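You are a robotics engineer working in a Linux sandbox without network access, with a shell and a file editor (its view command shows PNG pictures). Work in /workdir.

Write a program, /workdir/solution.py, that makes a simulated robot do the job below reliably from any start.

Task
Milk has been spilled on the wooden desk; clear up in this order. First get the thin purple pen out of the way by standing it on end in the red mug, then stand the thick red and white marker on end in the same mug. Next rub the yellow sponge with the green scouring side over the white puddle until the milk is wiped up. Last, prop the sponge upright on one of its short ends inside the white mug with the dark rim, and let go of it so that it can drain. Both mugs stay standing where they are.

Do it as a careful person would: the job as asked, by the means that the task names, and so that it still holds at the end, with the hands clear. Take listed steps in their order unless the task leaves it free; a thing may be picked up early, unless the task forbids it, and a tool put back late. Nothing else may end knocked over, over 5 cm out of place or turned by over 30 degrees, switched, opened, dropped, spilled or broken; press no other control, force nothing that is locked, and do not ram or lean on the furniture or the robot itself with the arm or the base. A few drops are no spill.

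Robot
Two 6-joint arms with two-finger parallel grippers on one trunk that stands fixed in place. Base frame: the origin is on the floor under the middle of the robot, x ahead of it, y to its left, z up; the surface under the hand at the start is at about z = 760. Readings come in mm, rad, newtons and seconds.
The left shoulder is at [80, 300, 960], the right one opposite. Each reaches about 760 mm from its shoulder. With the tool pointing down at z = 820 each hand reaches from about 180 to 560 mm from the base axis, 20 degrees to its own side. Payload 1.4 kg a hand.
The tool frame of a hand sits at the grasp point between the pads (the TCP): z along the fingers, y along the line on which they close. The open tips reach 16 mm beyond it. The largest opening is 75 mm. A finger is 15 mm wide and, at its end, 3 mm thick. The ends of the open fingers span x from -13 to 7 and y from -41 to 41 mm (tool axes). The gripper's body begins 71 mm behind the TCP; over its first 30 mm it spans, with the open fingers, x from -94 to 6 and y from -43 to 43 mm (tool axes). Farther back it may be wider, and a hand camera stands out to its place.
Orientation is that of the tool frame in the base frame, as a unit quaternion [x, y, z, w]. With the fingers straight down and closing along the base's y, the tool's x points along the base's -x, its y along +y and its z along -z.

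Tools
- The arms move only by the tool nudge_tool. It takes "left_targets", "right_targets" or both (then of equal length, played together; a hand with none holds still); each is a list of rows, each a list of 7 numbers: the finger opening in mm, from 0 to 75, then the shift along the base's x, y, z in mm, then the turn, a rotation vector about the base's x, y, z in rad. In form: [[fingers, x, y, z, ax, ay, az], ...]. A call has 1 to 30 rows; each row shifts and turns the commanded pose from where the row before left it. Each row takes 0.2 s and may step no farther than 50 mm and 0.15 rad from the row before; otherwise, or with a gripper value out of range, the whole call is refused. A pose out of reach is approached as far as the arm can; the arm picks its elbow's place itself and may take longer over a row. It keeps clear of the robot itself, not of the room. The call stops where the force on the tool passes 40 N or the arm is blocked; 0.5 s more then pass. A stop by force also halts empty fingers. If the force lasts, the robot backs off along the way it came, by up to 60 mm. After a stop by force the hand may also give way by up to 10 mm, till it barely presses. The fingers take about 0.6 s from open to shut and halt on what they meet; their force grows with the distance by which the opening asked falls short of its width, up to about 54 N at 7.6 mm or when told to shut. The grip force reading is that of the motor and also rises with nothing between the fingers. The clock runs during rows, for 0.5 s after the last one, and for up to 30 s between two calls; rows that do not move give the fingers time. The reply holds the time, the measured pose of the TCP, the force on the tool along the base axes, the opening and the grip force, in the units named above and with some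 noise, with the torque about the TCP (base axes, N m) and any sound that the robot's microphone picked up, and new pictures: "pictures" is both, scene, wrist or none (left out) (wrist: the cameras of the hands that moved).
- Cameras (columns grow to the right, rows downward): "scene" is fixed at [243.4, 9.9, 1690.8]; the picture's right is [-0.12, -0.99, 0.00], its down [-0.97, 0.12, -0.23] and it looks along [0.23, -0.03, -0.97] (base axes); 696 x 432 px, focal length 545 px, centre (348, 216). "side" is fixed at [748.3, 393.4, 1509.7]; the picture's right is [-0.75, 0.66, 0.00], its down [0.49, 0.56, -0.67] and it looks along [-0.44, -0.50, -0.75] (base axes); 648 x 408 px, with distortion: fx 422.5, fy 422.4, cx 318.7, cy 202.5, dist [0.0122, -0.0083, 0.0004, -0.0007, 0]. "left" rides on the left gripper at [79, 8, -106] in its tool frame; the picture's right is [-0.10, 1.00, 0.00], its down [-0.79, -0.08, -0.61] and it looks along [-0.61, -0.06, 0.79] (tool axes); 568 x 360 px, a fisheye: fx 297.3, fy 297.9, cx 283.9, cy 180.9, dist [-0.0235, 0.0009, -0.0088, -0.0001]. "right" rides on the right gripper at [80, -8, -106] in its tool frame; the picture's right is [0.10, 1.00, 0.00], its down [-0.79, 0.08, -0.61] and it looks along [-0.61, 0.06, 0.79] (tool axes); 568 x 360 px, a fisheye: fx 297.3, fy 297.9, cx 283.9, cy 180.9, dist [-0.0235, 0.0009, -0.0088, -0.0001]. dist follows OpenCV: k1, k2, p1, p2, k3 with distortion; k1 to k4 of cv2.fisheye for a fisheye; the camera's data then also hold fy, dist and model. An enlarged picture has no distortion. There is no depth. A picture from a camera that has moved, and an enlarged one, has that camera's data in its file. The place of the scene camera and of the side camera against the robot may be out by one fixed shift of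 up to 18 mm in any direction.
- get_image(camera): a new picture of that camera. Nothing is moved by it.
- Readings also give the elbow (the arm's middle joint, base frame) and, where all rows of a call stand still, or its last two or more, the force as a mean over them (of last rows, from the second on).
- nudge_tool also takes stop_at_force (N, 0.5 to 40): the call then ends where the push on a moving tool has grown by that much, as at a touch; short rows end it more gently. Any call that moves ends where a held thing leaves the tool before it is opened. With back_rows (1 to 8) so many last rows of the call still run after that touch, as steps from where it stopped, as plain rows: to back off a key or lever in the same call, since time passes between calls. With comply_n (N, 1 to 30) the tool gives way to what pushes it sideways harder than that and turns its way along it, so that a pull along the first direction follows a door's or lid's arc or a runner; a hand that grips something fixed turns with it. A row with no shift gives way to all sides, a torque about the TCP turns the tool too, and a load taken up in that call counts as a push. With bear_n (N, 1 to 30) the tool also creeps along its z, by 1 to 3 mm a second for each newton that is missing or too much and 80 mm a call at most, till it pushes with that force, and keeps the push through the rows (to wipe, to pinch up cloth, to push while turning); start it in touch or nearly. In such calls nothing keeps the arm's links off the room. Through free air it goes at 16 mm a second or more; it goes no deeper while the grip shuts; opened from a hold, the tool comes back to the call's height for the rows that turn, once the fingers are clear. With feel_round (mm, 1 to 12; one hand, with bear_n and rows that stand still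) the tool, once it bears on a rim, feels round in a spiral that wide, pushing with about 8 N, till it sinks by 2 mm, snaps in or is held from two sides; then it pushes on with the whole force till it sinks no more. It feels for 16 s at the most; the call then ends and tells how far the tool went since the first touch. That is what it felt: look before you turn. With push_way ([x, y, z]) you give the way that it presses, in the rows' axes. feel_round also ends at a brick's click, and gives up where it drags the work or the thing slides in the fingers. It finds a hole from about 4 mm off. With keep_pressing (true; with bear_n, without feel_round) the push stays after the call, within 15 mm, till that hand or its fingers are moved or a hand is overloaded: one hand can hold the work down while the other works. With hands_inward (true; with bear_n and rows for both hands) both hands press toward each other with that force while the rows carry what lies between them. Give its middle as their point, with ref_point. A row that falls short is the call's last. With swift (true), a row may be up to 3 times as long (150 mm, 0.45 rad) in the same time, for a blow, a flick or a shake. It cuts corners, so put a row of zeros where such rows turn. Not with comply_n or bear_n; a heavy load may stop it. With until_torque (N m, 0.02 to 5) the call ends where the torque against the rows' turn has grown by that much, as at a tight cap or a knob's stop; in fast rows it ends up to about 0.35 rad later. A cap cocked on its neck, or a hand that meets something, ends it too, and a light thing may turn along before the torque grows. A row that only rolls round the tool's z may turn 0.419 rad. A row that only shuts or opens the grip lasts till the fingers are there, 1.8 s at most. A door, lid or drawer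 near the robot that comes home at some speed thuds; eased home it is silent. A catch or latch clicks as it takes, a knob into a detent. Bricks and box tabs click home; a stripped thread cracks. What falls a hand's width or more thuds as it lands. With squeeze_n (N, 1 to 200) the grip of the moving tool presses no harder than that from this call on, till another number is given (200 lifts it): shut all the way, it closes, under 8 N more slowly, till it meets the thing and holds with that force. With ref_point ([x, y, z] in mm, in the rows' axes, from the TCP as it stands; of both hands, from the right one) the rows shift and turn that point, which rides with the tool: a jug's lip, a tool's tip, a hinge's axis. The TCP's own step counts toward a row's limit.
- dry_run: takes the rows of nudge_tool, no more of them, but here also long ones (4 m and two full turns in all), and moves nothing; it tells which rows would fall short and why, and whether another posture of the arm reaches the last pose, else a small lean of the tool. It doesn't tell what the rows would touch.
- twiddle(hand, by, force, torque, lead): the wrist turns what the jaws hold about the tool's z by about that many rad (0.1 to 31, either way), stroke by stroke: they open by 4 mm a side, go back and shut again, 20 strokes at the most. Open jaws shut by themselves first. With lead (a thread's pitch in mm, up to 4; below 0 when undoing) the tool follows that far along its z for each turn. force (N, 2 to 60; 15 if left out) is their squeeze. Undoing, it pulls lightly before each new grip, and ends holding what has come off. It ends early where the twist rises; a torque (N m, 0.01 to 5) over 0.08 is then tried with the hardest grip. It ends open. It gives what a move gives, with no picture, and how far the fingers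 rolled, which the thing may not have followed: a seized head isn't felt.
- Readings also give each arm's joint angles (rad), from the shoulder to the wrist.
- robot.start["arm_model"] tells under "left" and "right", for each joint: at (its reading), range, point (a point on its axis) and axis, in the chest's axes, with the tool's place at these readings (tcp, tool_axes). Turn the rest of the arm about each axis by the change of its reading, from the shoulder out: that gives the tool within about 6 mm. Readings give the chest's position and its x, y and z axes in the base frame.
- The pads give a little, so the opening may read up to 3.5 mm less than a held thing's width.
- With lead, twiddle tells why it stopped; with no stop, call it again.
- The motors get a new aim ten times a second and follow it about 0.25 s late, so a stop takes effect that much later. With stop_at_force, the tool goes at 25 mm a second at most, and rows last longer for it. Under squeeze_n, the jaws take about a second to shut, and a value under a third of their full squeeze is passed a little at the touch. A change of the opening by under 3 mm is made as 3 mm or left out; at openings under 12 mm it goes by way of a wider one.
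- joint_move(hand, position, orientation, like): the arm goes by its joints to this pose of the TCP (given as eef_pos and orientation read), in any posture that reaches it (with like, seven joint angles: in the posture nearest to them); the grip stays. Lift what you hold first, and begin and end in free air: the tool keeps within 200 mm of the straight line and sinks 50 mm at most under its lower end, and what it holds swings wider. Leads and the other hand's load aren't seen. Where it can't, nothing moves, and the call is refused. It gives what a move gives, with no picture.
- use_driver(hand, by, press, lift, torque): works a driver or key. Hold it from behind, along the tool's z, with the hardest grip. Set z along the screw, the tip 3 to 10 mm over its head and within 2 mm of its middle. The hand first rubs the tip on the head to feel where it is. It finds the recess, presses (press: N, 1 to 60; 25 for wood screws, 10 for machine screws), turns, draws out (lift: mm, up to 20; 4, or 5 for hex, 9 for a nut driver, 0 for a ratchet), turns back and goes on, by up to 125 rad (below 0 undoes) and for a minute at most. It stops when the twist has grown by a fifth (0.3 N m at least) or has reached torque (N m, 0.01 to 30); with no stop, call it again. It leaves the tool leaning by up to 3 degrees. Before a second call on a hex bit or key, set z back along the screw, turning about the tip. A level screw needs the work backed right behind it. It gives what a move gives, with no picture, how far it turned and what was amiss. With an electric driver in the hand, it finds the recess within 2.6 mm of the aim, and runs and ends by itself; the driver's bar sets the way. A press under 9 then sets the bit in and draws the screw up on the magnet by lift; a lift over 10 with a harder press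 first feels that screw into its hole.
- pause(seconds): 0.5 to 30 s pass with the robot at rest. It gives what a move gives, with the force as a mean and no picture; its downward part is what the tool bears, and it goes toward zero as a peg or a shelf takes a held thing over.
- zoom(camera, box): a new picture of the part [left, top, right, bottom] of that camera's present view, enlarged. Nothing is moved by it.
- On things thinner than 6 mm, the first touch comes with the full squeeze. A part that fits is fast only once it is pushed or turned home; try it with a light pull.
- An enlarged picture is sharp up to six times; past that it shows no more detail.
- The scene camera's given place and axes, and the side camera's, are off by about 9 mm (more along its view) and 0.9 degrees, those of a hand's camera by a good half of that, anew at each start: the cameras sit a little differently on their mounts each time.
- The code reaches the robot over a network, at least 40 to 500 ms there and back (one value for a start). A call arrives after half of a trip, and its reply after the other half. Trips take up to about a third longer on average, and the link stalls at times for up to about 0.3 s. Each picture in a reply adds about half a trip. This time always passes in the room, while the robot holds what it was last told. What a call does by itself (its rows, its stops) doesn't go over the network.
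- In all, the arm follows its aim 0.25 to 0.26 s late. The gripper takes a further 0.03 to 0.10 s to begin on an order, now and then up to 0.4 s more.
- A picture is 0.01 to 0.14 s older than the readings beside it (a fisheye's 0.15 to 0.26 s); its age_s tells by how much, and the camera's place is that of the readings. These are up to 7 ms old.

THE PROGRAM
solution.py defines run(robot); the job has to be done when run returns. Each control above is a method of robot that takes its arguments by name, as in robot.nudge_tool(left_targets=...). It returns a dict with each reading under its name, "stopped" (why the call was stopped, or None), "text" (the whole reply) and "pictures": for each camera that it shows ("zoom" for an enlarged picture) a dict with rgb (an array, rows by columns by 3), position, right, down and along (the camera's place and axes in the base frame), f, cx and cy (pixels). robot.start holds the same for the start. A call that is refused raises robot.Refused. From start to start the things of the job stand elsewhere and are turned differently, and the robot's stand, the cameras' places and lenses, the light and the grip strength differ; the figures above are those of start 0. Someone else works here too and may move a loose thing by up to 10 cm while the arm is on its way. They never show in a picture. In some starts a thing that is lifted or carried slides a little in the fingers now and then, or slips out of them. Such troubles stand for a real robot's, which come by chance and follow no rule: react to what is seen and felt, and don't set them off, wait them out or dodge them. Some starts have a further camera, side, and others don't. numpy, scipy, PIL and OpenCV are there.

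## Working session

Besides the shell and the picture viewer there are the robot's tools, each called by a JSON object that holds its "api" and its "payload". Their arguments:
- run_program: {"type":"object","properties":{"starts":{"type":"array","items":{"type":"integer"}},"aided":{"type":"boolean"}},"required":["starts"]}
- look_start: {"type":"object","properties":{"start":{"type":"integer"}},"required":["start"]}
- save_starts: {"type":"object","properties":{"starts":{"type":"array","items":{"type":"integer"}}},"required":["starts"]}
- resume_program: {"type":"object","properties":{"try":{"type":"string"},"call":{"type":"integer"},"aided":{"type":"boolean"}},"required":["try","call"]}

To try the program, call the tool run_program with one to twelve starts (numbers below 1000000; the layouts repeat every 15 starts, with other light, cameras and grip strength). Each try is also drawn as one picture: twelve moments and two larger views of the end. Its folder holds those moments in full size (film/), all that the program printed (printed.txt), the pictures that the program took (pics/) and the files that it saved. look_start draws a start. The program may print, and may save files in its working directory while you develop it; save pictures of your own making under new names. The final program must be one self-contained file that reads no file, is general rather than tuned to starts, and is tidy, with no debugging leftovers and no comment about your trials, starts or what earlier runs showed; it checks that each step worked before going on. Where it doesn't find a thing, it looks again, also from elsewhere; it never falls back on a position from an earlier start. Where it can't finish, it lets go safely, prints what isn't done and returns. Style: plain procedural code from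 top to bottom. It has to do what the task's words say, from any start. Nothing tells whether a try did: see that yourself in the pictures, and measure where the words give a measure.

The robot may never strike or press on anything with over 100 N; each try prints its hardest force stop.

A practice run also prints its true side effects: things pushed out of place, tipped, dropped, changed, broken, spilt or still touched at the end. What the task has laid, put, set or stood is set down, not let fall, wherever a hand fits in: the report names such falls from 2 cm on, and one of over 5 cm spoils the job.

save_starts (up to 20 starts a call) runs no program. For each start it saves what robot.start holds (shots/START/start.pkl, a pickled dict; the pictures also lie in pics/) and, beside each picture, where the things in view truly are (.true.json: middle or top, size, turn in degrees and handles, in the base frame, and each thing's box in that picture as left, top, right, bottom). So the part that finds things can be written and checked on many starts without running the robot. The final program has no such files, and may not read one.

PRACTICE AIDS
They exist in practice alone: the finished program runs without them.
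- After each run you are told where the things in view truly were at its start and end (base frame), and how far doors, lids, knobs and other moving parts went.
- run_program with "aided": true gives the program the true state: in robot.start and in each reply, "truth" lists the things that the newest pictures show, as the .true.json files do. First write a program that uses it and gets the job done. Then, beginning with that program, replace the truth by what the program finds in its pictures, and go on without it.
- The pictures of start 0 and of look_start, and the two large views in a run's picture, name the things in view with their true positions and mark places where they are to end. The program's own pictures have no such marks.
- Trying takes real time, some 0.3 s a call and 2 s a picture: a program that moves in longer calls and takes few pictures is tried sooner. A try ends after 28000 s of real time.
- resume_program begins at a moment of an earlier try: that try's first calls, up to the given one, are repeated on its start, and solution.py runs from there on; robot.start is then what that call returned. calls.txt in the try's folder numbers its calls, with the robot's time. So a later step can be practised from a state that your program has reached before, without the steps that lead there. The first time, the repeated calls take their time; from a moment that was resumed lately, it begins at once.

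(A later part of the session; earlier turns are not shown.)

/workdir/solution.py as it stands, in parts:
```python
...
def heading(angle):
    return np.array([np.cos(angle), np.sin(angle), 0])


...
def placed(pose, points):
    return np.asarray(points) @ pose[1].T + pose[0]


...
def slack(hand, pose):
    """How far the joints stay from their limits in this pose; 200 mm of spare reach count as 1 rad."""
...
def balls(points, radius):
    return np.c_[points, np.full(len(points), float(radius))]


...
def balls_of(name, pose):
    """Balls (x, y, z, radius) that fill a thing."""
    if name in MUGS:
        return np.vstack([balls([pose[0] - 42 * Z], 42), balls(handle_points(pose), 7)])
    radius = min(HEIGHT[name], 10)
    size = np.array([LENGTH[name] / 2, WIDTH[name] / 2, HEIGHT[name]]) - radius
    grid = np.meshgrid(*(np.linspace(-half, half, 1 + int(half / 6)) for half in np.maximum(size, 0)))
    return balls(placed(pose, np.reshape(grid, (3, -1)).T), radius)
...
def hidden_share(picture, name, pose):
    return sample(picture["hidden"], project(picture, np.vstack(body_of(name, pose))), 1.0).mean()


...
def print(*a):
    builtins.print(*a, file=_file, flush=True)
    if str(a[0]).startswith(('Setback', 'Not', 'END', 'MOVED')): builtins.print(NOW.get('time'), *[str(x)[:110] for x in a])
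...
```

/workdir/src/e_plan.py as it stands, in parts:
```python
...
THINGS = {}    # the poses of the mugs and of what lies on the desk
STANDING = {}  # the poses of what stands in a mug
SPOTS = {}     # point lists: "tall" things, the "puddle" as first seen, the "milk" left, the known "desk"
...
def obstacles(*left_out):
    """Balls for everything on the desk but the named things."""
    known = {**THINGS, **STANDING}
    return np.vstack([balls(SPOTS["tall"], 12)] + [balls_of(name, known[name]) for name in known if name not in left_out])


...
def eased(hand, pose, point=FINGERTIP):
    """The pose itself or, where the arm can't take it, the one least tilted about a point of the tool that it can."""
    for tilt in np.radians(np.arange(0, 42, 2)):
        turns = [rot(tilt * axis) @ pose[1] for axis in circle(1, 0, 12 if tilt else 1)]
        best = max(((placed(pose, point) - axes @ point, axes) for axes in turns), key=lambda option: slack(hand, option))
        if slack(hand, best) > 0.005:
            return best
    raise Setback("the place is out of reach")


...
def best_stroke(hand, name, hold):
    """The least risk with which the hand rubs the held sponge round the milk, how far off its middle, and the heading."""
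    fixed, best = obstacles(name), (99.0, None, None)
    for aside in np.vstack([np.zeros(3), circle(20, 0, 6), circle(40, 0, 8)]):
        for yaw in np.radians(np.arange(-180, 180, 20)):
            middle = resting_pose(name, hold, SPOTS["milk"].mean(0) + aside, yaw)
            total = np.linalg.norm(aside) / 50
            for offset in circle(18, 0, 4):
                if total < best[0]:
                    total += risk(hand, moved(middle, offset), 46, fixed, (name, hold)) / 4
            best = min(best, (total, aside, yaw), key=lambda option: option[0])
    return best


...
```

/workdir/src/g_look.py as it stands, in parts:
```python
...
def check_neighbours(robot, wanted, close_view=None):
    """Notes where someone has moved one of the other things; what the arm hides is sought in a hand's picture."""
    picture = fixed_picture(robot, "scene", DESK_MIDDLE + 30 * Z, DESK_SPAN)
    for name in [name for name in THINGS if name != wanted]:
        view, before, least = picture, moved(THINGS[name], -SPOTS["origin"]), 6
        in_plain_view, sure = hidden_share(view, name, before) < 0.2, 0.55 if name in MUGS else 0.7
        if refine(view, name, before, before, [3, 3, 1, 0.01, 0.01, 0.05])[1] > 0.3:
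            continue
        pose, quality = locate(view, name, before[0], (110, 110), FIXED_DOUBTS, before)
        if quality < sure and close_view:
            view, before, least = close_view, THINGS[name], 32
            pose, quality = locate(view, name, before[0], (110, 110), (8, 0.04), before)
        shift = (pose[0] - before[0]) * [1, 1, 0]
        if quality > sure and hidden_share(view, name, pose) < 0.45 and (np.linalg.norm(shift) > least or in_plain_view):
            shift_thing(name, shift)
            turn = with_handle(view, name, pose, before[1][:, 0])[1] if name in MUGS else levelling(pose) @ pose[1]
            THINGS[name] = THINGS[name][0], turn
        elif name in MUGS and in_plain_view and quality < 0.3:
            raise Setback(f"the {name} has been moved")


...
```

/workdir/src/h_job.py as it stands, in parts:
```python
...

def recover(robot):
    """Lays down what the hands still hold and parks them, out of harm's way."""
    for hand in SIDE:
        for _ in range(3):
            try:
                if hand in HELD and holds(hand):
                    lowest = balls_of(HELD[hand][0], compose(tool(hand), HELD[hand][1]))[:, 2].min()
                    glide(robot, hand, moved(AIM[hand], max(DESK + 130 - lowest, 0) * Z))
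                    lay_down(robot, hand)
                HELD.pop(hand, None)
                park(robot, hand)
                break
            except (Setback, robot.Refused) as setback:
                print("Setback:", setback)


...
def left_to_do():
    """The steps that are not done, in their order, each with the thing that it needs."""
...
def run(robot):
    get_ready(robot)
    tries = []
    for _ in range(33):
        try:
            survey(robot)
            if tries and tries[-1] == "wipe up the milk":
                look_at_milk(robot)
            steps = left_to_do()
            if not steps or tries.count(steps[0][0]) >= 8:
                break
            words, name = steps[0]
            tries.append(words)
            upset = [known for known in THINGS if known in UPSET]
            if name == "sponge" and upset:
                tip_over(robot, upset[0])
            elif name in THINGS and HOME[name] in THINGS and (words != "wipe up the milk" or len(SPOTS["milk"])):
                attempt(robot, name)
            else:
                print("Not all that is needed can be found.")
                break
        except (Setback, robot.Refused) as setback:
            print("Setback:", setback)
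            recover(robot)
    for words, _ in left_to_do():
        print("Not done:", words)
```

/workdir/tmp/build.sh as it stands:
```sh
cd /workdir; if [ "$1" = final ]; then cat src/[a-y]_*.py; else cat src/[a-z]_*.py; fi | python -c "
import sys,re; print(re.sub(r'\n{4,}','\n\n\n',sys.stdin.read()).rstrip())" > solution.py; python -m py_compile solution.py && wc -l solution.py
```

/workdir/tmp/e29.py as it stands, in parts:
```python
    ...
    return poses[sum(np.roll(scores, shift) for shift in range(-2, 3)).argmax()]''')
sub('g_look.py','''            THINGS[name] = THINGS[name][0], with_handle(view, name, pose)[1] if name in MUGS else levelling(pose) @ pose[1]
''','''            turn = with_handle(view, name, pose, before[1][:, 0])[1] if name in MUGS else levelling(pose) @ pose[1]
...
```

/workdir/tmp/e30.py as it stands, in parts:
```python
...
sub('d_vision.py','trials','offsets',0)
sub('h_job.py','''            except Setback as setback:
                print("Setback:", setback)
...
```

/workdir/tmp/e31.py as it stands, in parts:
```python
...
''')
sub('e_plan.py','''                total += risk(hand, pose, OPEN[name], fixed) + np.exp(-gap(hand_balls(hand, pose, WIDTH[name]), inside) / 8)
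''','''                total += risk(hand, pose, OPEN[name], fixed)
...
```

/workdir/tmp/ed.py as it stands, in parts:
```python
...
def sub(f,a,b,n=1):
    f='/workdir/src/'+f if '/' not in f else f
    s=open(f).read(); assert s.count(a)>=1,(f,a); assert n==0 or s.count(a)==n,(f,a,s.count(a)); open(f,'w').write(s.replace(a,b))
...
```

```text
truly, at the start (base frame, mm): pen middle [472.0, 20.0, 765.0], turned 12.0 degrees; mug middle [548.0, 120.0, 807.0], turned 0.0 degrees; marker pen middle [419.0, 285.0, 769.0], turned 148.0 degrees; sponge middle [552.0, -85.0, 776.0]; enamel mug middle [469.0, -220.0, 800.0], turned -28.0 degrees; dust cloth middle [487.0, -396.0, 761.0], its own corners [[383.0, -496.0, 761.0], [581.0, -500.0, 762.0], [585.0, -302.0, 762.0], [391.0, -297.0, 762.0]], 100% lying open; step six button middle [563.0, 316.0, 800.0], slid to -0.0 (shut 0.0, open 3.0); step seven button middle [563.0, 280.0, 800.0], slid to -0.0 (shut 0.0, open 3.0); step five button middle [563.0, 352.0, 800.0], slid to -0.0 (shut 0.0, open 3.0); step eight button middle [563.0, 244.0, 800.0], slid to -0.0 (shut 0.0, open 3.0); step four button middle [563.0, 388.0, 800.0], slid to -0.0 (shut 0.0, open 3.0); step three button middle [563.0, 424.0, 800.0], slid to -0.0 (shut 0.0, open 3.0); tap tempo button middle [619.0, 370.0, 808.0], slid to -0.0 (shut 0.0, open 3.0); step two button middle [563.0, 460.0, 800.0], slid to -0.0 (shut 0.0, open 3.0); pattern clear button middle [619.0, 420.0, 808.0], slid to -0.0 (shut 0.0, open 3.0); drum machine middle [625.0, 370.0, 790.0], turned -90.0 degrees
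truly, at the end (base frame, mm): pen middle [511.0, 115.0, 829.0], turned 6.0 degrees; mug middle [548.0, 120.0, 807.0], turned 0.0 degrees; marker pen middle [530.0, 142.0, 834.0], turned -151.0 degrees; sponge middle [456.0, -214.0, 811.0]; enamel mug middle [468.0, -220.0, 800.0], turned -27.0 degrees; dust cloth middle [487.0, -396.0, 761.0], its own corners [[383.0, -496.0, 761.0], [581.0, -500.0, 762.0], [585.0, -302.0, 762.0], [391.0, -297.0, 762.0]], 100% lying open; step five button middle [563.0, 352.0, 800.0], slid to -0.0 (shut 0.0, open 3.0); step six button middle [563.0, 316.0, 800.0], slid to -0.0 (shut 0.0, open 3.0); step four button middle [563.0, 388.0, 800.0], slid to -0.0 (shut 0.0, open 3.0); step seven button middle [563.0, 280.0, 800.0], slid to -0.0 (shut 0.0, open 3.0); step eight button middle [563.0, 244.0, 800.0], slid to -0.0 (shut 0.0, open 3.0); tap tempo button middle [619.0, 370.0, 808.0], slid to -0.0 (shut 0.0, open 3.0); pattern clear button middle [619.0, 420.0, 808.0], slid to -0.0 (shut 0.0, open 3.0); drum machine start button middle [619.0, 485.0, 808.0], slid to -0.0 (shut 0.0, open 3.0); drum machine middle [625.0, 370.0, 790.0], turned -90.0 degrees; tempo knob middle [678.0, 355.0, 822.0], turned to 135.0 degrees (shut 0.0, open 270.0)
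truly, parts that move: step six button slides from 0 (shut) to 3 (open) mm: -0 at the start, -0 to -0 on the way, -0 at the end; step seven button slides from 0 (shut) to 3 (open) mm: -0 at the start, -0 to -0 on the way, -0 at the end; step five button slides from 0 (shut) to 3 (open) mm: -0 at the start, -0 to -0 on the way, -0 at the end; step eight button slides from 0 (shut) to 3 (open) mm: -0 at the start, -0 to -0 on the way, -0 at the end; step four button slides from 0 (shut) to 3 (open) mm: -0 at the start, -0 to -0 on the way, -0 at the end; step three button slides from 0 (shut) to 3 (open) mm: -0 at the start, -0 to -0 on the way, -0 at the end; tap tempo button slides from 0 (shut) to 3 (open) mm: -0 at the start, -0 to -0 on the way, -0 at the end; step two button slides from 0 (shut) to 3 (open) mm: -0 at the start, -0 to -0 on the way, -0 at the end
76.3 Setback: the marker is unseen
300.6 END

start 58: the program ran to its end; ended at 229 s after 191 calls; force stops 0; side effects: none; picture: runs/021_start58/film.png
truly, at the start (base frame, mm): pen middle [540.0, -2.0, 765.0], turned -2.0 degrees; mug middle [561.0, 81.0, 807.0], turned 157.0 degrees; marker pen middle [489.0, 246.0, 769.0], turned 92.0 degrees; sponge middle [590.0, -60.0, 776.0]; enamel mug middle [567.0, -226.0, 800.0], turned -155.0 degrees; dust cloth middle [537.0, -396.0, 761.0], its own corners [[433.0, -496.0, 761.0], [631.0, -500.0, 762.0], [635.0, -302.0, 762.0], [441.0, -297.0, 762.0]], 100% lying open; step six button middle [613.0, 316.0, 800.0], slid to -0.0 (shut 0.0, open 3.0); step seven button middle [613.0, 280.0, 800.0], slid to -0.0 (shut 0.0, open 3.0); step five button middle [613.0, 352.0, 800.0], slid to -0.0 (shut 0.0, open 3.0); step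 eight button middle [613.0, 244.0, 800.0], slid to -0.0 (shut 0.0, open 3.0); step four button middle [613.0, 388.0, 800.0], slid to -0.0 (shut 0.0, open 3.0); step three button middle [613.0, 424.0, 800.0], slid to -0.0 (shut 0.0, open 3.0); step two button middle [613.0, 460.0, 800.0], slid to -0.0 (shut 0.0, open 3.0); tap tempo button middle [669.0, 370.0, 808.0], slid to -0.0 (shut 0.0, open 3.0); step one button middle [613.0, 496.0, 800.0], slid to -0.0 (shut 0.0, open 3.0); pattern clear button middle [669.0, 420.0, 808.0], slid to -0.0 (shut 0.0, open 3.0)
truly, at the end (base frame, mm): pen middle [473.0, 108.0, 829.0], turned 7.0 degrees; mug middle [476.0, 120.0, 807.0], turned 154.0 degrees; marker pen middle [490.0, 128.0, 834.0], turned -88.0 degrees; sponge middle [580.0, -224.0, 811.0]; enamel mug middle [567.0, -227.0, 800.0], turned -157.0 degrees; dust cloth middle [537.0, -396.0, 761.0], its own corners [[433.0, -496.0, 761.0], [631.0, -500.0, 762.0], [635.0, -302.0, 762.0], [441.0, -297.0, 762.0]], 100% lying open; step five button middle [613.0, 352.0, 800.0], slid to -0.0 (shut 0.0, open 3.0); step six button middle [613.0, 316.0, 800.0], slid to -0.0 (shut 0.0, open 3.0); step four button middle [613.0, 388.0, 800.0], slid to -0.0 (shut 0.0, open 3.0); step seven button middle [613.0, 280.0, 800.0], slid to -0.0 (shut 0.0, open 3.0); step three button middle [613.0, 424.0, 800.0], slid to -0.0 (shut 0.0, open 3.0); step eight button middle [613.0, 244.0, 800.0], slid to -0.0 (shut 0.0, open 3.0); step two button middle [613.0, 460.0, 800.0], slid to -0.0 (shut 0.0, open 3.0); step one button middle [613.0, 496.0, 800.0], slid to -0.0 (shut 0.0, open 3.0); tap tempo button middle [669.0, 370.0, 808.0], slid to -0.0 (shut 0.0, open 3.0); pattern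 clear button middle [669.0, 420.0, 808.0], slid to -0.0 (shut 0.0, open 3.0)
truly, parts that move: step six button slides from 0 (shut) to 3 (open) mm: -0 at the start, -0 to -0 on the way, -0 at the end; step seven button slides from 0 (shut) to 3 (open) mm: -0 at the start, -0 to -0 on the way, -0 at the end; step five button slides from 0 (shut) to 3 (open) mm: -0 at the start, -0 to -0 on the way, -0 at the end; step eight button slides from 0 (shut) to 3 (open) mm: -0 at the start, -0 to -0 on the way, -0 at the end; step four button slides from 0 (shut) to 3 (open) mm: -0 at the start, -0 to -0 on the way, -0 at the end; step three button slides from 0 (shut) to 3 (open) mm: -0 at the start, -0 to -0 on the way, -0 at the end; step two button slides from 0 (shut) to 3 (open) mm: -0 at the start, -0 to -0 on the way, -0 at the end; tap tempo button slides from 0 (shut) to 3 (open) mm: -0 at the start, -0 to -0 on the way, -0 at the end
9.9 MOVED red mug [-87.2  41.    0. ]
225.8 END

start 60: the program ran to its end; ended at 240 s after 189 calls; force stops 0; side effects: none; picture: runs/021_start60/film.png
truly, at the start (base frame, mm): pen middle [545.0, 30.0, 765.0], turned 0.0 degrees; mug middle [579.0, 118.0, 807.0], turned 12.0 degrees; marker pen middle [448.0, 143.0, 769.0], turned -116.0 degrees; sponge middle [603.0, -89.0, 776.0]; enamel mug middle [529.0, -210.0, 800.0], turned 41.0 degrees; dust cloth middle [537.0, -396.0, 761.0], its own corners [[433.0, -496.0, 761.0], [631.0, -500.0, 762.0], [635.0, -302.0, 762.0], [441.0, -297.0, 762.0]], 100% lying open; step six button middle [613.0, 316.0, 800.0], slid to -0.0 (shut 0.0, open 3.0); step seven button middle [613.0, 280.0, 800.0], slid to -0.0 (shut 0.0, open 3.0); step five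 button middle [613.0, 352.0, 800.0], slid to -0.0 (shut 0.0, open 3.0); step eight button middle [613.0, 244.0, 800.0], slid to -0.0 (shut 0.0, open 3.0); step four button middle [613.0, 388.0, 800.0], slid to -0.0 (shut 0.0, open 3.0); step three button middle [613.0, 424.0, 800.0], slid to -0.0 (shut 0.0, open 3.0); step two button middle [613.0, 460.0, 800.0], slid to -0.0 (shut 0.0, open 3.0); tap tempo button middle [669.0, 370.0, 808.0], slid to -0.0 (shut 0.0, open 3.0); step one button middle [613.0, 496.0, 800.0], slid to -0.0 (shut 0.0, open 3.0); pattern clear button middle [669.0, 420.0, 808.0], slid to -0.0 (shut 0.0, open 3.0)
truly, at the end (base frame, mm): pen middle [543.0, 110.0, 829.0], turned 10.0 degrees; mug middle [579.0, 118.0, 807.0], turned 12.0 degrees; marker pen middle [559.0, 128.0, 834.0], turned -81.0 degrees; sponge middle [519.0, -223.0, 811.0]; enamel mug middle [529.0, -210.0, 800.0], turned 41.0 degrees; dust cloth middle [537.0, -396.0, 761.0], its own corners [[433.0, -496.0, 761.0], [631.0, -500.0, 762.0], [635.0, -302.0, 762.0], [441.0, -297.0, 762.0]], 100% lying open; step five button middle [613.0, 352.0, 800.0], slid to -0.0 (shut 0.0, open 3.0); step six button middle [613.0, 316.0, 800.0], slid to -0.0 (shut 0.0, open 3.0); step four button middle [613.0, 388.0, 800.0], slid to -0.0 (shut 0.0, open 3.0); step seven button middle [613.0, 280.0, 800.0], slid to -0.0 (shut 0.0, open 3.0); step three button middle [613.0, 424.0, 800.0], slid to -0.0 (shut 0.0, open 3.0); step eight button middle [613.0, 244.0, 800.0], slid to -0.0 (shut 0.0, open 3.0); step two button middle [613.0, 460.0, 800.0], slid to -0.0 (shut 0.0, open 3.0); step one button middle [613.0, 496.0, 800.0], slid to -0.0 (shut 0.0, open 3.0); tap tempo button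 middle [669.0, 370.0, 808.0], slid to -0.0 (shut 0.0, open 3.0); pattern clear button middle [669.0, 420.0, 808.0], slid to -0.0 (shut 0.0, open 3.0)
truly, parts that move: step six button slides from 0 (shut) to 3 (open) mm: -0 at the start, -0 to -0 on the way, -0 at the end; step seven button slides from 0 (shut) to 3 (open) mm: -0 at the start, -0 to -0 on the way, -0 at the end; step five button slides from 0 (shut) to 3 (open) mm: -0 at the start, -0 to -0 on the way, -0 at the end; step eight button slides from 0 (shut) to 3 (open) mm: -0 at the start, -0 to -0 on the way, -0 at the end; step four button slides from 0 (shut) to 3 (open) mm: -0 at the start, -0 to -0 on the way, -0 at the end; step three button slides from 0 (shut) to 3 (open) mm: -0 at the start, -0 to -0 on the way, -0 at the end; step two button slides from 0 (shut) to 3 (open) mm: -0 at the start, -0 to -0 on the way, -0 at the end; tap tempo button slides from 0 (shut) to 3 (open) mm: -0 at the start, -0 to -0 on the way, -0 at the end
236.7 END

start 62: the program ran to its end; ended at 288 s after 205 calls; force stops 0; side effects: none; picture: runs/021_start62/film.png
truly, at the start (base frame, mm): pen middle [514.0, -83.0, 765.0], turned -170.0 degrees; mug middle [542.0, -1.0, 807.0], turned 172.0 degrees; marker pen middle [442.0, 145.0, 769.0], turned 4.0 degrees; sponge middle [554.0, -196.0, 776.0]; enamel mug middle [528.0, -323.0, 800.0], turned 14.0 degrees; step four button middle [563.0, 288.0, 800.0], slid to -0.0 (shut 0.0, open 3.0); step three button middle [563.0, 324.0, 800.0], slid to -0.0 (shut 0.0, open 3.0); step five button middle [563.0, 252.0, 800.0], slid to -0.0 (shut 0.0, open 3.0); step two button middle [563.0, 360.0, 800.0], slid to -0.0 (shut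 0.0, open 3.0); step six button middle [563.0, 216.0, 800.0], slid to -0.0 (shut 0.0, open 3.0); step one button middle [563.0, 396.0, 800.0], slid to -0.0 (shut 0.0, open 3.0); step seven button middle [563.0, 180.0, 800.0], slid to -0.0 (shut 0.0, open 3.0); pattern clear button middle [619.0, 320.0, 808.0], slid to -0.0 (shut 0.0, open 3.0); tap tempo button middle [619.0, 270.0, 808.0], slid to -0.0 (shut 0.0, open 3.0); step eight button middle [563.0, 144.0, 800.0], slid to -0.0 (shut 0.0, open 3.0); drum machine start button middle [619.0, 385.0, 808.0], slid to -0.0 (shut 0.0, open 3.0)
truly, at the end (base frame, mm): pen middle [555.0, -23.0, 828.0], turned -118.0 degrees; mug middle [542.0, -1.0, 807.0], turned 172.0 degrees; marker pen middle [544.0, -17.0, 832.0], turned 70.0 degrees; sponge middle [513.0, -327.0, 811.0]; enamel mug middle [525.0, -324.0, 800.0], turned 12.0 degrees; dust cloth middle [487.0, -496.0, 761.0], its own corners [[383.0, -596.0, 761.0], [581.0, -600.0, 762.0], [585.0, -402.0, 762.0], [391.0, -397.0, 762.0]], 100% lying open; step two button middle [563.0, 360.0, 800.0], slid to -0.0 (shut 0.0, open 3.0); step three button middle [563.0, 324.0, 800.0], slid to -0.0 (shut 0.0, open 3.0); step one button middle [563.0, 396.0, 800.0], slid to -0.0 (shut 0.0, open 3.0); step four button middle [563.0, 288.0, 800.0], slid to -0.0 (shut 0.0, open 3.0); step five button middle [563.0, 252.0, 800.0], slid to -0.0 (shut 0.0, open 3.0); step six button middle [563.0, 216.0, 800.0], slid to -0.0 (shut 0.0, open 3.0); step seven button middle [563.0, 180.0, 800.0], slid to -0.0 (shut 0.0, open 3.0); master fader middle [526.0, 580.0, 817.0], slid to -0.0 (shut 0.0, open 110.0); pattern clear button middle [619.0, 320.0, 808.0], slid to -0.0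 (shut 0.0, open 3.0); drum machine start button middle [619.0, 385.0, 808.0], slid to -0.0 (shut 0.0, open 3.0)
truly, parts that move: step four button slides from 0 (shut) to 3 (open) mm: -0 at the start, -0 to -0 on the way, -0 at the end; step three button slides from 0 (shut) to 3 (open) mm: -0 at the start, -0 to -0 on the way, -0 at the end; step five button slides from 0 (shut) to 3 (open) mm: -0 at the start, -0 to -0 on the way, -0 at the end; step two button slides from 0 (shut) to 3 (open) mm: -0 at the start, -0 to -0 on the way, -0 at the end; step six button slides from 0 (shut) to 3 (open) mm: -0 at the start, -0 to -0 on the way, -0 at the end; step one button slides from 0 (shut) to 3 (open) mm: -0 at the start, -0 to -0 on the way, -0 at the end; step seven button slides from 0 (shut) to 3 (open) mm: -0 at the start, -0 to -0 on the way, -0 at the end; pattern clear button slides from 0 (shut) to 3 (open) mm: -0 at the start, -0 to -0 on the way, -0 at the end
75.0 Setback: the marker is unseen
284.9 END

start 63: the program ran to its end; ended at 295 s after 209 calls; force stops 0; side effects: none; picture: runs/021_start63/film.png
truly, at the start (base frame, mm): pen middle [476.0, 31.0, 765.0], turned 16.0 degrees; mug middle [548.0, 120.0, 807.0], turned 0.0 degrees; marker pen middle [408.0, 232.0, 769.0], turned 35.0 degrees; sponge middle [540.0, -60.0, 776.0]; enamel mug middle [498.0, -202.0, 800.0], turned 120.0 degrees; dust cloth middle [487.0, -396.0, 761.0], its own corners [[383.0, -496.0, 761.0], [581.0, -500.0, 762.0], [585.0, -302.0, 762.0], [391.0, -297.0, 762.0]], 100% lying open; step seven button middle [563.0, 280.0, 800.0], slid to -0.0 (shut 0.0, open 3.0); step six button middle [563.0, 316.0, 800.0], slid to -0.0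 (shut 0.0, open 3.0); step eight button middle [563.0, 244.0, 800.0], slid to -0.0 (shut 0.0, open 3.0); step five button middle [563.0, 352.0, 800.0], slid to -0.0 (shut 0.0, open 3.0); step four button middle [563.0, 388.0, 800.0], slid to -0.0 (shut 0.0, open 3.0); step three button middle [563.0, 424.0, 800.0], slid to -0.0 (shut 0.0, open 3.0); tap tempo button middle [619.0, 370.0, 808.0], slid to -0.0 (shut 0.0, open 3.0); step two button middle [563.0, 460.0, 800.0], slid to -0.0 (shut 0.0, open 3.0); pattern clear button middle [619.0, 420.0, 808.0], slid to -0.0 (shut 0.0, open 3.0); drum machine middle [625.0, 370.0, 790.0], turned -90.0 degrees
truly, at the end (base frame, mm): pen middle [513.0, 109.0, 829.0], turned 29.0 degrees; mug middle [548.0, 120.0, 807.0], turned 0.0 degrees; marker pen middle [525.0, 126.0, 829.0], turned -34.0 degrees; sponge middle [503.0, -212.0, 811.0]; enamel mug middle [498.0, -202.0, 800.0], turned 120.0 degrees; dust cloth middle [487.0, -396.0, 761.0], its own corners [[383.0, -496.0, 761.0], [581.0, -500.0, 762.0], [585.0, -302.0, 762.0], [391.0, -297.0, 762.0]], 100% lying open; step five button middle [563.0, 352.0, 800.0], slid to -0.0 (shut 0.0, open 3.0); step six button middle [563.0, 316.0, 800.0], slid to -0.0 (shut 0.0, open 3.0); step four button middle [563.0, 388.0, 800.0], slid to -0.0 (shut 0.0, open 3.0); step seven button middle [563.0, 280.0, 800.0], slid to -0.0 (shut 0.0, open 3.0); step three button middle [563.0, 424.0, 800.0], slid to -0.0 (shut 0.0, open 3.0); step eight button middle [563.0, 244.0, 800.0], slid to -0.0 (shut 0.0, open 3.0); step two button middle [563.0, 460.0, 800.0], slid to -0.0 (shut 0.0, open 3.0); step one button middle [563.0, 496.0, 800.0], slid to -0.0 (shut 0.0, open 3.0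); tap tempo button middle [619.0, 370.0, 808.0], slid to -0.0 (shut 0.0, open 3.0); pattern clear button middle [619.0, 420.0, 808.0], slid to -0.0 (shut 0.0, open 3.0)
truly, parts that move: step seven button slides from 0 (shut) to 3 (open) mm: -0 at the start, -0 to -0 on the way, -0 at the end; step six button slides from 0 (shut) to 3 (open) mm: -0 at the start, -0 to -0 on the way, -0 at the end; step eight button slides from 0 (shut) to 3 (open) mm: -0 at the start, -0 to -0 on the way, -0 at the end; step five button slides from 0 (shut) to 3 (open) mm: -0 at the start, -0 to -0 on the way, -0 at the end; step four button slides from 0 (shut) to 3 (open) mm: -0 at the start, -0 to -0 on the way, -0 at the end; step three button slides from 0 (shut) to 3 (open) mm: -0 at the start, -0 to -0 on the way, -0 at the end; tap tempo button slides from 0 (shut) to 3 (open) mm: -0 at the start, -0 to -0 on the way, -0 at the end; step two button slides from 0 (shut) to 3 (open) mm: -0 at the start, -0 to -0 on the way, -0 at the end
79.9 Setback: the marker is moved
291.4 END

start 64: the program ran to its end; ended at 255 s after 196 calls; force stops 0; side effects: none; picture: runs/021_start64/film.png
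truly, at the start (base frame, mm): pen middle [487.0, -46.0, 765.0], turned 122.0 degrees; mug middle [598.0, 20.0, 807.0], turned 0.0 degrees; marker pen middle [460.0, 179.0, 769.0], turned -29.0 degrees; sponge middle [595.0, -174.0, 776.0]; enamel mug middle [530.0, -301.0, 800.0], turned 27.0 degrees; step four button middle [613.0, 288.0, 800.0], slid to -0.0 (shut 0.0, open 3.0); step three button middle [613.0, 324.0, 800.0], slid to -0.0 (shut 0.0, open 3.0); step five button middle [613.0, 252.0, 800.0], slid to -0.0 (shut 0.0, open 3.0); step two button middle [613.0, 360.0, 800.0], slid to -0.0 (shut 0.0, open 3.0); step six button middle [613.0, 216.0, 800.0], slid to -0.0 (shut 0.0, open 3.0); step one button middle [613.0, 396.0, 800.0], slid to -0.0 (shut 0.0, open 3.0); step seven button middle [613.0, 180.0, 800.0], slid to -0.0 (shut 0.0, open 3.0); dust cloth middle [537.0, -496.0, 761.0], its own corners [[433.0, -596.0, 761.0], [631.0, -600.0, 762.0], [635.0, -402.0, 762.0], [441.0, -397.0, 762.0]], 100% lying open; step eight button middle [613.0, 144.0, 800.0], slid to -0.0 (shut 0.0, open 3.0); pattern clear button middle [669.0, 320.0, 808.0], slid to -0.0 (shut 0.0, open 3.0); tap tempo button middle [669.0, 270.0, 808.0], slid to -0.0 (shut 0.0, open 3.0)
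truly, at the end (base frame, mm): pen middle [573.0, 25.0, 822.0], turned 156.0 degrees; mug middle [598.0, 20.0, 807.0], turned 0.0 degrees; marker pen middle [563.0, 16.0, 831.0], turned -28.0 degrees; sponge middle [516.0, -310.0, 811.0]; enamel mug middle [530.0, -301.0, 800.0], turned 27.0 degrees; dust cloth middle [537.0, -496.0, 761.0], its own corners [[433.0, -596.0, 761.0], [631.0, -600.0, 762.0], [635.0, -402.0, 762.0], [441.0, -397.0, 762.0]], 100% lying open; step two button middle [613.0, 360.0, 800.0], slid to -0.0 (shut 0.0, open 3.0); step three button middle [613.0, 324.0, 800.0], slid to -0.0 (shut 0.0, open 3.0); step one button middle [613.0, 396.0, 800.0], slid to -0.0 (shut 0.0, open 3.0); step four button middle [613.0, 288.0, 800.0], slid to -0.0 (shut 0.0, open 3.0); step five button middle [613.0, 252.0, 800.0], slid to -0.0 (shut 0.0, open 3.0); step six button middle [613.0, 216.0, 800.0], slid to -0.0 (shut 0.0, open 3.0); master fader middle [576.0, 580.0, 817.0], slid to -0.0 (shut 0.0, open 110.0); step seven button middle [613.0, 180.0, 800.0], slid to -0.0 (shut 0.0, open 3.0); pattern clear button middle [669.0, 320.0, 808.0], slid to -0.0 (shut 0.0, open 3.0); drum machine start button middle [669.0, 385.0, 808.0], slid to -0.0 (shut 0.0, open 3.0)
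truly, parts that move: step four button slides from 0 (shut) to 3 (open) mm: -0 at the start, -0 to -0 on the way, -0 at the end; step three button slides from 0 (shut) to 3 (open) mm: -0 at the start, -0 to -0 on the way, -0 at the end; step five button slides from 0 (shut) to 3 (open) mm: -0 at the start, -0 to -0 on the way, -0 at the end; step two button slides from 0 (shut) to 3 (open) mm: -0 at the start, -0 to -0 on the way, -0 at the end; step six button slides from 0 (shut) to 3 (open) mm: -0 at the start, -0 to -0 on the way, -0 at the end; step one button slides from 0 (shut) to 3 (open) mm: -0 at the start, -0 to -0 on the way, -0 at the end; step seven button slides from 0 (shut) to 3 (open) mm: -0 at the start, -0 to -0 on the way, -0 at the end; step eight button slides from 0 (shut) to 3 (open) mm: -0 at the start, -0 to -0 on the way, -0 at the end
252.6 END
```

```bash
cd /workdir/tmp; for d in ../runs/021_*; do echo -n "$(basename $d | cut -c10-): "; grep -E "milk left" $d/log.txt | awk '{printf "milk %s ",$3}'; grep -B6 -m1 "Setback: the marker" $d/log.txt | grep -o "'marker pen', \[[^]]*\]" | tail -1 | tr -d '\n'; grep -m1 -o "'marker pen', \[[^]]*\]" $d/log.txt | sed 's/^/  start /'; done; n=$(grep -m1 "force on" ../runs/021_start54/log.txt | cut -d' ' -f1); python p.py 021_start54 $((n-9)) $((n+2)) | cut -c1-170
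```

```text
50: milk 0.0   start 'marker pen', [402.0, 225.0, 769.0]
51: milk 0.0   start 'marker pen', [430.0, 227.0, 769.0]
52: milk 0.0 'marker pen', [404.0, 123.0, 769.0]  start 'marker pen', [367.0, 180.0, 769.0]
54: milk 0.0   start 'marker pen', [438.0, 250.0, 769.0]
55: milk 0.0 'marker pen', [408.0, 145.0, 769.0]  start 'marker pen', [395.0, 197.0, 769.0]
56: milk 0.0   start 'marker pen', [416.0, 103.0, 769.0]
57: milk 0.0 'marker pen', [428.0, 366.0, 770.0]  start 'marker pen', [419.0, 285.0, 769.0]
58: milk 0.0   start 'marker pen', [489.0, 246.0, 769.0]
60: milk 0.0   start 'marker pen', [448.0, 143.0, 769.0]
62: milk 0.0 'marker pen', [447.0, 66.0, 768.0]  start 'marker pen', [442.0, 145.0, 769.0]
63: milk 0.0 'marker pen', [436.0, 283.0, 769.0]  start 'marker pen', [408.0, 232.0, 769.0]
64: milk 0.0   start 'marker pen', [460.0, 179.0, 769.0]
128 t=142.7 r wipe/touch_down/glide n=4 [412.7 -68.7 780.4] lag [3.4 2.1 8.8] Fz 4.4 o 42.3 7.3 
     TRUE sponge [417, -70, 776] 
129 t=144.0 r wipe/touch_down/glide n=4 [414. -68.9 778.3] lag [4.7 1.9 12.7] Fz 8.4 o 42.6 8.4 
     TRUE sponge [418, -70, 776] 
130 t=145.0 r wipe/touch_down/glide n=2 [413.9 -68.8 778.5] lag [4.6 2. 11.8] Fz 6.7 o 42.6 8.2 
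131 t=146.1 r wipe n=9 [411.7 -63.2 777.9] lag [0.4 21. 11.2] Fz 0.3 o 43.0 7.9 stopped in row 4 (right hand): the held thing left the tool 
     TRUE sponge [418, -66, 776] 
132 t=147.8 r wipe n=6 [416.8 -69.3 778.1] lag [5.5 14.9 11.4] Fz 2.3 o 43.0 7.6 
     TRUE sponge [420, -68, 776] 
133 t=150.2 r wipe n=9 [425.7 -47.7 778.7] lag [14.4 -3.5 12. ] Fz 4.5 o 43.0 7.7 
     TRUE sponge [432, -52, 776] 
134 t=152.6 r wipe n=9 [416.5 -91.9 778.8] lag [5.2 12.3 12.1] Fz 4.7 o 43.0 7.5 
     TRUE sponge [419, -90, 776] 
135 t=155.0 r wipe n=9 [431.3 -28.2 778.9] lag [20. -1. 12.2] Fz 1.7 o 43.0 7.7 
     TRUE sponge [439, -32, 776] 
136 t=157.4 r wipe n=9 [417. -98.3 778.4] lag [5.7 12.9 11.7] Fz 5.2 o 43.0 8.0 
     TRUE sponge [420, -96, 776] 
137 t=158.5 r wipe n=9 [431.2 -95.5 779.1] lag [19.9 -68.3 12.4] Fz 2.5 o 43.0 7.8 stopped in row 3 (right hand): the force on the tool passed its limit at 40 N (the read
     TRUE sponge [434, -95, 776] 
Setback: the right hand was stopped: stopped in row 3 (right hand): the force on the tool passed its limit at 40 N (the readings are from after the stop)
138 t=160.3 r recover/glide n=6 [427.3 -98. 899.5] lag [-3.9 -2.5 -8.7] Fz -2.8 o 42.8 6.9 
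     TRUE sponge [430, -98, 892] 
139 t=162.9 r recover/lay_down/travel n=8 [531.6 -26.5 871.6] lag [-0.9 -2. 0.3] Fz -0.7 o 42.8 6.9 
     TRUE sponge [535, -25, 863] 
 [56] held sponge q=0.64 [0.2 0.3 14.9] foot [-36.2 0.3 44.6] pitch 50.8
```

```bash
cd /workdir/tmp; cat > e32.py <<'E'
from ed import *
sub('e_plan.py','''    known = {**THINGS, **STANDING}
    return np.vstack([balls(SPOTS["tall"], 12)] + [balls_of(name, known[name]) for name in known if name not in left_out])
''','''    things = [balls_of(name, pose) for name, pose in {**THINGS, **STANDING}.items() if name not in left_out]
    return np.vstack([balls(SPOTS["tall"], 12), *things])
''')
sub('e_plan.py','''        best = max(((placed(pose, point) - axes @ point, axes) for axes in turns), key=lambda option: slack(hand, option))
''','''        poses = [(placed(pose, point) - axes @ point, axes) for axes in turns]
        best = max(poses, key=lambda option: slack(hand, option))
''')
sub('e_plan.py','"""The least risk with which the hand rubs the held sponge round the milk, how far off its middle, and the heading."""','"""The least risk of rubbing the held sponge round the milk, how far off its middle, and the hand\'s heading."""')
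sub('g_look.py','''        if quality > sure and hidden_share(view, name, pose) < 0.45 and (np.linalg.norm(shift) > least or in_plain_view):
''','''        found = quality > sure and hidden_share(view, name, pose) < 0.45
        if found and (np.linalg.norm(shift) > least or in_plain_view):
''')
sub('h_job.py','''            if tries and tries[-1] == "wipe up the milk":
''','''            if tries[-1:] == ["wipe up the milk"] and len(SPOTS["puddle"]):
''')
sub('h_job.py','''    for words, _ in left_to_do():
        print("Not done:", words)''','''    recover(robot)
    for words, _ in left_to_do():
        print("Not done:", words)''')
E
python e32.py; bash build.sh final; cp -r ../src src_022; cp ../solution.py final_022.py; awk 'length>120' ../solution.py; tail -32 ../solution.py; grep -nE "open\(|pickle|truth|z_dev|LOG" ../solution.py; md5sum ../solution.py
```

```text
1524 solution.py
             ("wipe up the milk", "sponge", len(SPOTS["puddle"]) and not len(SPOTS["milk"])),
             ("stand the sponge in the white mug", "sponge", "sponge" in STANDING)]
    return [(words, name) for words, name, done in steps if not done]


def run(robot):
    get_ready(robot)
    tries = []
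    for _ in range(33):
        try:
            survey(robot)
            if tries[-1:] == ["wipe up the milk"] and len(SPOTS["puddle"]):
                look_at_milk(robot)
            steps = left_to_do()
            if not steps or tries.count(steps[0][0]) >= 8:
                break
            words, name = steps[0]
            tries.append(words)
            upset = [known for known in THINGS if known in UPSET]
            if name == "sponge" and upset:
                tip_over(robot, upset[0])
            elif name in THINGS and HOME[name] in THINGS and (words != "wipe up the milk" or len(SPOTS["milk"])):
                attempt(robot, name)
            else:
                print("Not all that is needed can be found.")
                break
        except (Setback, robot.Refused) as setback:
            print("Setback:", setback)
            recover(robot)
    recover(robot)
    for words, _ in left_to_do():
        print("Not done:", words)
c4dad6e8b2d1e8a1ab45269fda11bfee  ../solution.py
```

{"api": "run_program", "payload": {"starts": [100,101,102,103,104,105,106,107,108,109,110,111]}}

```text
start 100: the program ran to its end; ended at 259 s after 208 calls; force stops 0; side effects: none; picture: runs/022_start100/film.png
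truly, at the start (base frame, mm): pen middle [487.0, 11.0, 765.0], turned 175.0 degrees; mug middle [555.0, 108.0, 807.0], turned 102.0 degrees; marker pen middle [395.0, 197.0, 769.0], turned -93.0 degrees; sponge middle [528.0, -65.0, 776.0]; enamel mug middle [457.0, -203.0, 800.0], turned 54.0 degrees; dust cloth middle [487.0, -396.0, 761.0], its own corners [[383.0, -496.0, 761.0], [581.0, -500.0, 762.0], [585.0, -302.0, 762.0], [391.0, -297.0, 762.0]], 100% lying open; step six button middle [563.0, 316.0, 800.0], slid to -0.0 (shut 0.0, open 3.0); step seven button middle [563.0, 280.0, 800.0], slid to -0.0 (shut 0.0, open 3.0); step five button middle [563.0, 352.0, 800.0], slid to -0.0 (shut 0.0, open 3.0); step eight button middle [563.0, 244.0, 800.0], slid to -0.0 (shut 0.0, open 3.0); step four button middle [563.0, 388.0, 800.0], slid to -0.0 (shut 0.0, open 3.0); step three button middle [563.0, 424.0, 800.0], slid to -0.0 (shut 0.0, open 3.0); tap tempo button middle [619.0, 370.0, 808.0], slid to -0.0 (shut 0.0, open 3.0); step two button middle [563.0, 460.0, 800.0], slid to -0.0 (shut 0.0, open 3.0); pattern clear button middle [619.0, 420.0, 808.0], slid to -0.0 (shut 0.0, open 3.0); drum machine middle [625.0, 370.0, 790.0], turned -90.0 degrees
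truly, at the end (base frame, mm): pen middle [540.0, 86.0, 828.0], turned -163.0 degrees; mug middle [555.0, 108.0, 807.0], turned 102.0 degrees; marker pen middle [553.0, 97.0, 829.0], turned -24.0 degrees; sponge middle [449.0, -215.0, 811.0]; enamel mug middle [456.0, -204.0, 800.0], turned 53.0 degrees; dust cloth middle [487.0, -396.0, 761.0], its own corners [[383.0, -496.0, 761.0], [581.0, -500.0, 762.0], [585.0, -302.0, 762.0], [391.0, -297.0, 762.0]], 100% lying open; step five button middle [563.0, 352.0, 800.0], slid to -0.0 (shut 0.0, open 3.0); step six button middle [563.0, 316.0, 800.0], slid to -0.0 (shut 0.0, open 3.0); step four button middle [563.0, 388.0, 800.0], slid to -0.0 (shut 0.0, open 3.0); step seven button middle [563.0, 280.0, 800.0], slid to -0.0 (shut 0.0, open 3.0); step three button middle [563.0, 424.0, 800.0], slid to -0.0 (shut 0.0, open 3.0); step eight button middle [563.0, 244.0, 800.0], slid to -0.0 (shut 0.0, open 3.0); step two button middle [563.0, 460.0, 800.0], slid to -0.0 (shut 0.0, open 3.0); step one button middle [563.0, 496.0, 800.0], slid to -0.0 (shut 0.0, open 3.0); tap tempo button middle [619.0, 370.0, 808.0], slid to -0.0 (shut 0.0, open 3.0); pattern clear button middle [619.0, 420.0, 808.0], slid to -0.0 (shut 0.0, open 3.0)
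truly, parts that move: step six button slides from 0 (shut) to 3 (open) mm: -0 at the start, -0 to -0 on the way, -0 at the end; step seven button slides from 0 (shut) to 3 (open) mm: -0 at the start, -0 to -0 on the way, -0 at the end; step five button slides from 0 (shut) to 3 (open) mm: -0 at the start, -0 to -0 on the way, -0 at the end; step eight button slides from 0 (shut) to 3 (open) mm: -0 at the start, -0 to -0 on the way, -0 at the end; step four button slides from 0 (shut) to 3 (open) mm: -0 at the start, -0 to -0 on the way, -0 at the end; step three button slides from 0 (shut) to 3 (open) mm: -0 at the start, -0 to -0 on the way, -0 at the end; tap tempo button slides from 0 (shut) to 3 (open) mm: -0 at the start, -0 to -0 on the way, -0 at the end; step two button slides from 0 (shut) to 3 (open) mm: -0 at the start, -0 to -0 on the way, -0 at the end

start 101: the program ran to its end; ended at 369 s after 216 calls; force stops 0; side effects: none; picture: runs/022_start101/film.png
truly, at the start (base frame, mm): pen middle [485.0, -25.0, 765.0], turned 12.0 degrees; mug middle [515.0, 73.0, 807.0], turned -98.0 degrees; marker pen middle [416.0, 103.0, 769.0], turned 95.0 degrees; sponge middle [556.0, -102.0, 776.0]; enamel mug middle [532.0, -271.0, 800.0], turned 160.0 degrees; step five button middle [563.0, 302.0, 800.0], slid to -0.0 (shut 0.0, open 3.0); step four button middle [563.0, 338.0, 800.0], slid to -0.0 (shut 0.0, open 3.0); step six button middle [563.0, 266.0, 800.0], slid to -0.0 (shut 0.0, open 3.0); step three button middle [563.0, 374.0, 800.0], slid to -0.0 (shut 0.0, open 3.0); step seven button middle [563.0, 230.0, 800.0], slid to -0.0 (shut 0.0, open 3.0); dust cloth middle [487.0, -446.0, 761.0], its own corners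 [[383.0, -546.0, 761.0], [581.0, -550.0, 762.0], [585.0, -352.0, 762.0], [391.0, -347.0, 762.0]], 100% lying open; step two button middle [563.0, 410.0, 800.0], slid to -0.0 (shut 0.0, open 3.0); step eight button middle [563.0, 194.0, 800.0], slid to -0.0 (shut 0.0, open 3.0); tap tempo button middle [619.0, 320.0, 808.0], slid to -0.0 (shut 0.0, open 3.0); pattern clear button middle [619.0, 370.0, 808.0], slid to -0.0 (shut 0.0, open 3.0); drum machine middle [625.0, 320.0, 790.0], turned -90.0 degrees
truly, at the end (base frame, mm): pen middle [496.0, 89.0, 830.0], turned 6.0 degrees; mug middle [515.0, 73.0, 807.0], turned -98.0 degrees; marker pen middle [528.0, 93.0, 834.0], turned -83.0 degrees; sponge middle [545.0, -281.0, 811.0]; enamel mug middle [532.0, -274.0, 800.0], turned 160.0 degrees; dust cloth middle [487.0, -446.0, 761.0], its own corners [[383.0, -546.0, 761.0], [581.0, -550.0, 762.0], [585.0, -352.0, 762.0], [391.0, -347.0, 762.0]], 100% lying open; step four button middle [563.0, 338.0, 800.0], slid to -0.0 (shut 0.0, open 3.0); step three button middle [563.0, 374.0, 800.0], slid to -0.0 (shut 0.0, open 3.0); step five button middle [563.0, 302.0, 800.0], slid to -0.0 (shut 0.0, open 3.0); step two button middle [563.0, 410.0, 800.0], slid to -0.0 (shut 0.0, open 3.0); step six button middle [563.0, 266.0, 800.0], slid to -0.0 (shut 0.0, open 3.0); step one button middle [563.0, 446.0, 800.0], slid to -0.0 (shut 0.0, open 3.0); step seven button middle [563.0, 230.0, 800.0], slid to -0.0 (shut 0.0, open 3.0); step eight button middle [563.0, 194.0, 800.0], slid to -0.0 (shut 0.0, open 3.0); pattern clear button middle [619.0, 370.0, 808.0], slid to -0.0 (shut 0.0, open 3.0); tap tempo button middle [619.0, 320.0, 808.0], slid to -0.0 (shut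 0.0, open 3.0)
truly, parts that move: step five button slides from 0 (shut) to 3 (open) mm: -0 at the start, -0 to -0 on the way, -0 at the end; step four button slides from 0 (shut) to 3 (open) mm: -0 at the start, -0 to -0 on the way, -0 at the end; step six button slides from 0 (shut) to 3 (open) mm: -0 at the start, -0 to -0 on the way, -0 at the end; step three button slides from 0 (shut) to 3 (open) mm: -0 at the start, -0 to -0 on the way, -0 at the end; step seven button slides from 0 (shut) to 3 (open) mm: -0 at the start, -0 to -0 on the way, -0 at the end; step two button slides from 0 (shut) to 3 (open) mm: -0 at the start, -0 to -0 on the way, -0 at the end; step eight button slides from 0 (shut) to 3 (open) mm: -0 at the start, -0 to -0 on the way, -0 at the end; tap tempo button slides from 0 (shut) to 3 (open) mm: -0 at the start, -0 to -0 on the way, -0 at the end

start 102: the program ran to its end; ended at 289 s after 202 calls; force stops 0; side effects: none; picture: runs/022_start102/film.png
truly, at the start (base frame, mm): pen middle [472.0, 20.0, 765.0], turned 12.0 degrees; mug middle [548.0, 120.0, 807.0], turned 0.0 degrees; marker pen middle [419.0, 285.0, 769.0], turned 148.0 degrees; sponge middle [552.0, -85.0, 776.0]; enamel mug middle [469.0, -220.0, 800.0], turned -28.0 degrees; dust cloth middle [487.0, -396.0, 761.0], its own corners [[383.0, -496.0, 761.0], [581.0, -500.0, 762.0], [585.0, -302.0, 762.0], [391.0, -297.0, 762.0]], 100% lying open; step six button middle [563.0, 316.0, 800.0], slid to -0.0 (shut 0.0, open 3.0); step seven button middle [563.0, 280.0, 800.0], slid to -0.0 (shut 0.0, open 3.0); step five button middle [563.0, 352.0, 800.0], slid to -0.0 (shut 0.0, open 3.0); step eight button middle [563.0,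 244.0, 800.0], slid to -0.0 (shut 0.0, open 3.0); step four button middle [563.0, 388.0, 800.0], slid to -0.0 (shut 0.0, open 3.0); step three button middle [563.0, 424.0, 800.0], slid to -0.0 (shut 0.0, open 3.0); tap tempo button middle [619.0, 370.0, 808.0], slid to -0.0 (shut 0.0, open 3.0); step two button middle [563.0, 460.0, 800.0], slid to -0.0 (shut 0.0, open 3.0); pattern clear button middle [619.0, 420.0, 808.0], slid to -0.0 (shut 0.0, open 3.0); drum machine middle [625.0, 370.0, 790.0], turned -90.0 degrees
truly, at the end (base frame, mm): pen middle [512.0, 113.0, 829.0], turned 12.0 degrees; mug middle [548.0, 120.0, 807.0], turned 0.0 degrees; marker pen middle [518.0, 125.0, 830.0], turned -176.0 degrees; sponge middle [457.0, -214.0, 811.0]; enamel mug middle [468.0, -220.0, 800.0], turned -27.0 degrees; dust cloth middle [487.0, -396.0, 761.0], its own corners [[383.0, -496.0, 761.0], [581.0, -500.0, 762.0], [585.0, -302.0, 762.0], [391.0, -297.0, 762.0]], 100% lying open; step five button middle [563.0, 352.0, 800.0], slid to -0.0 (shut 0.0, open 3.0); step six button middle [563.0, 316.0, 800.0], slid to -0.0 (shut 0.0, open 3.0); step four button middle [563.0, 388.0, 800.0], slid to -0.0 (shut 0.0, open 3.0); step seven button middle [563.0, 280.0, 800.0], slid to -0.0 (shut 0.0, open 3.0); step three button middle [563.0, 424.0, 800.0], slid to -0.0 (shut 0.0, open 3.0); step eight button middle [563.0, 244.0, 800.0], slid to -0.0 (shut 0.0, open 3.0); step two button middle [563.0, 460.0, 800.0], slid to -0.0 (shut 0.0, open 3.0); step one button middle [563.0, 496.0, 800.0], slid to -0.0 (shut 0.0, open 3.0); tap tempo button middle [619.0, 370.0, 808.0], slid to -0.0 (shut 0.0, open 3.0); pattern clear button middle [619.0, 420.0, 808.0],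 slid to -0.0 (shut 0.0, open 3.0)
truly, parts that move: step six button slides from 0 (shut) to 3 (open) mm: -0 at the start, -0 to -0 on the way, -0 at the end; step seven button slides from 0 (shut) to 3 (open) mm: -0 at the start, -0 to -0 on the way, -0 at the end; step five button slides from 0 (shut) to 3 (open) mm: -0 at the start, -0 to -0 on the way, -0 at the end; step eight button slides from 0 (shut) to 3 (open) mm: -0 at the start, -0 to -0 on the way, -0 at the end; step four button slides from 0 (shut) to 3 (open) mm: -0 at the start, -0 to -0 on the way, -0 at the end; step three button slides from 0 (shut) to 3 (open) mm: -0 at the start, -0 to -0 on the way, -0 at the end; tap tempo button slides from 0 (shut) to 3 (open) mm: -0 at the start, -0 to -0 on the way, -0 at the end; step two button slides from 0 (shut) to 3 (open) mm: -0 at the start, -0 to -0 on the way, -0 at the end

start 103: the program ran to its end; ended at 268 s after 186 calls; force stops 0; side effects: none; picture: runs/022_start103/film.png
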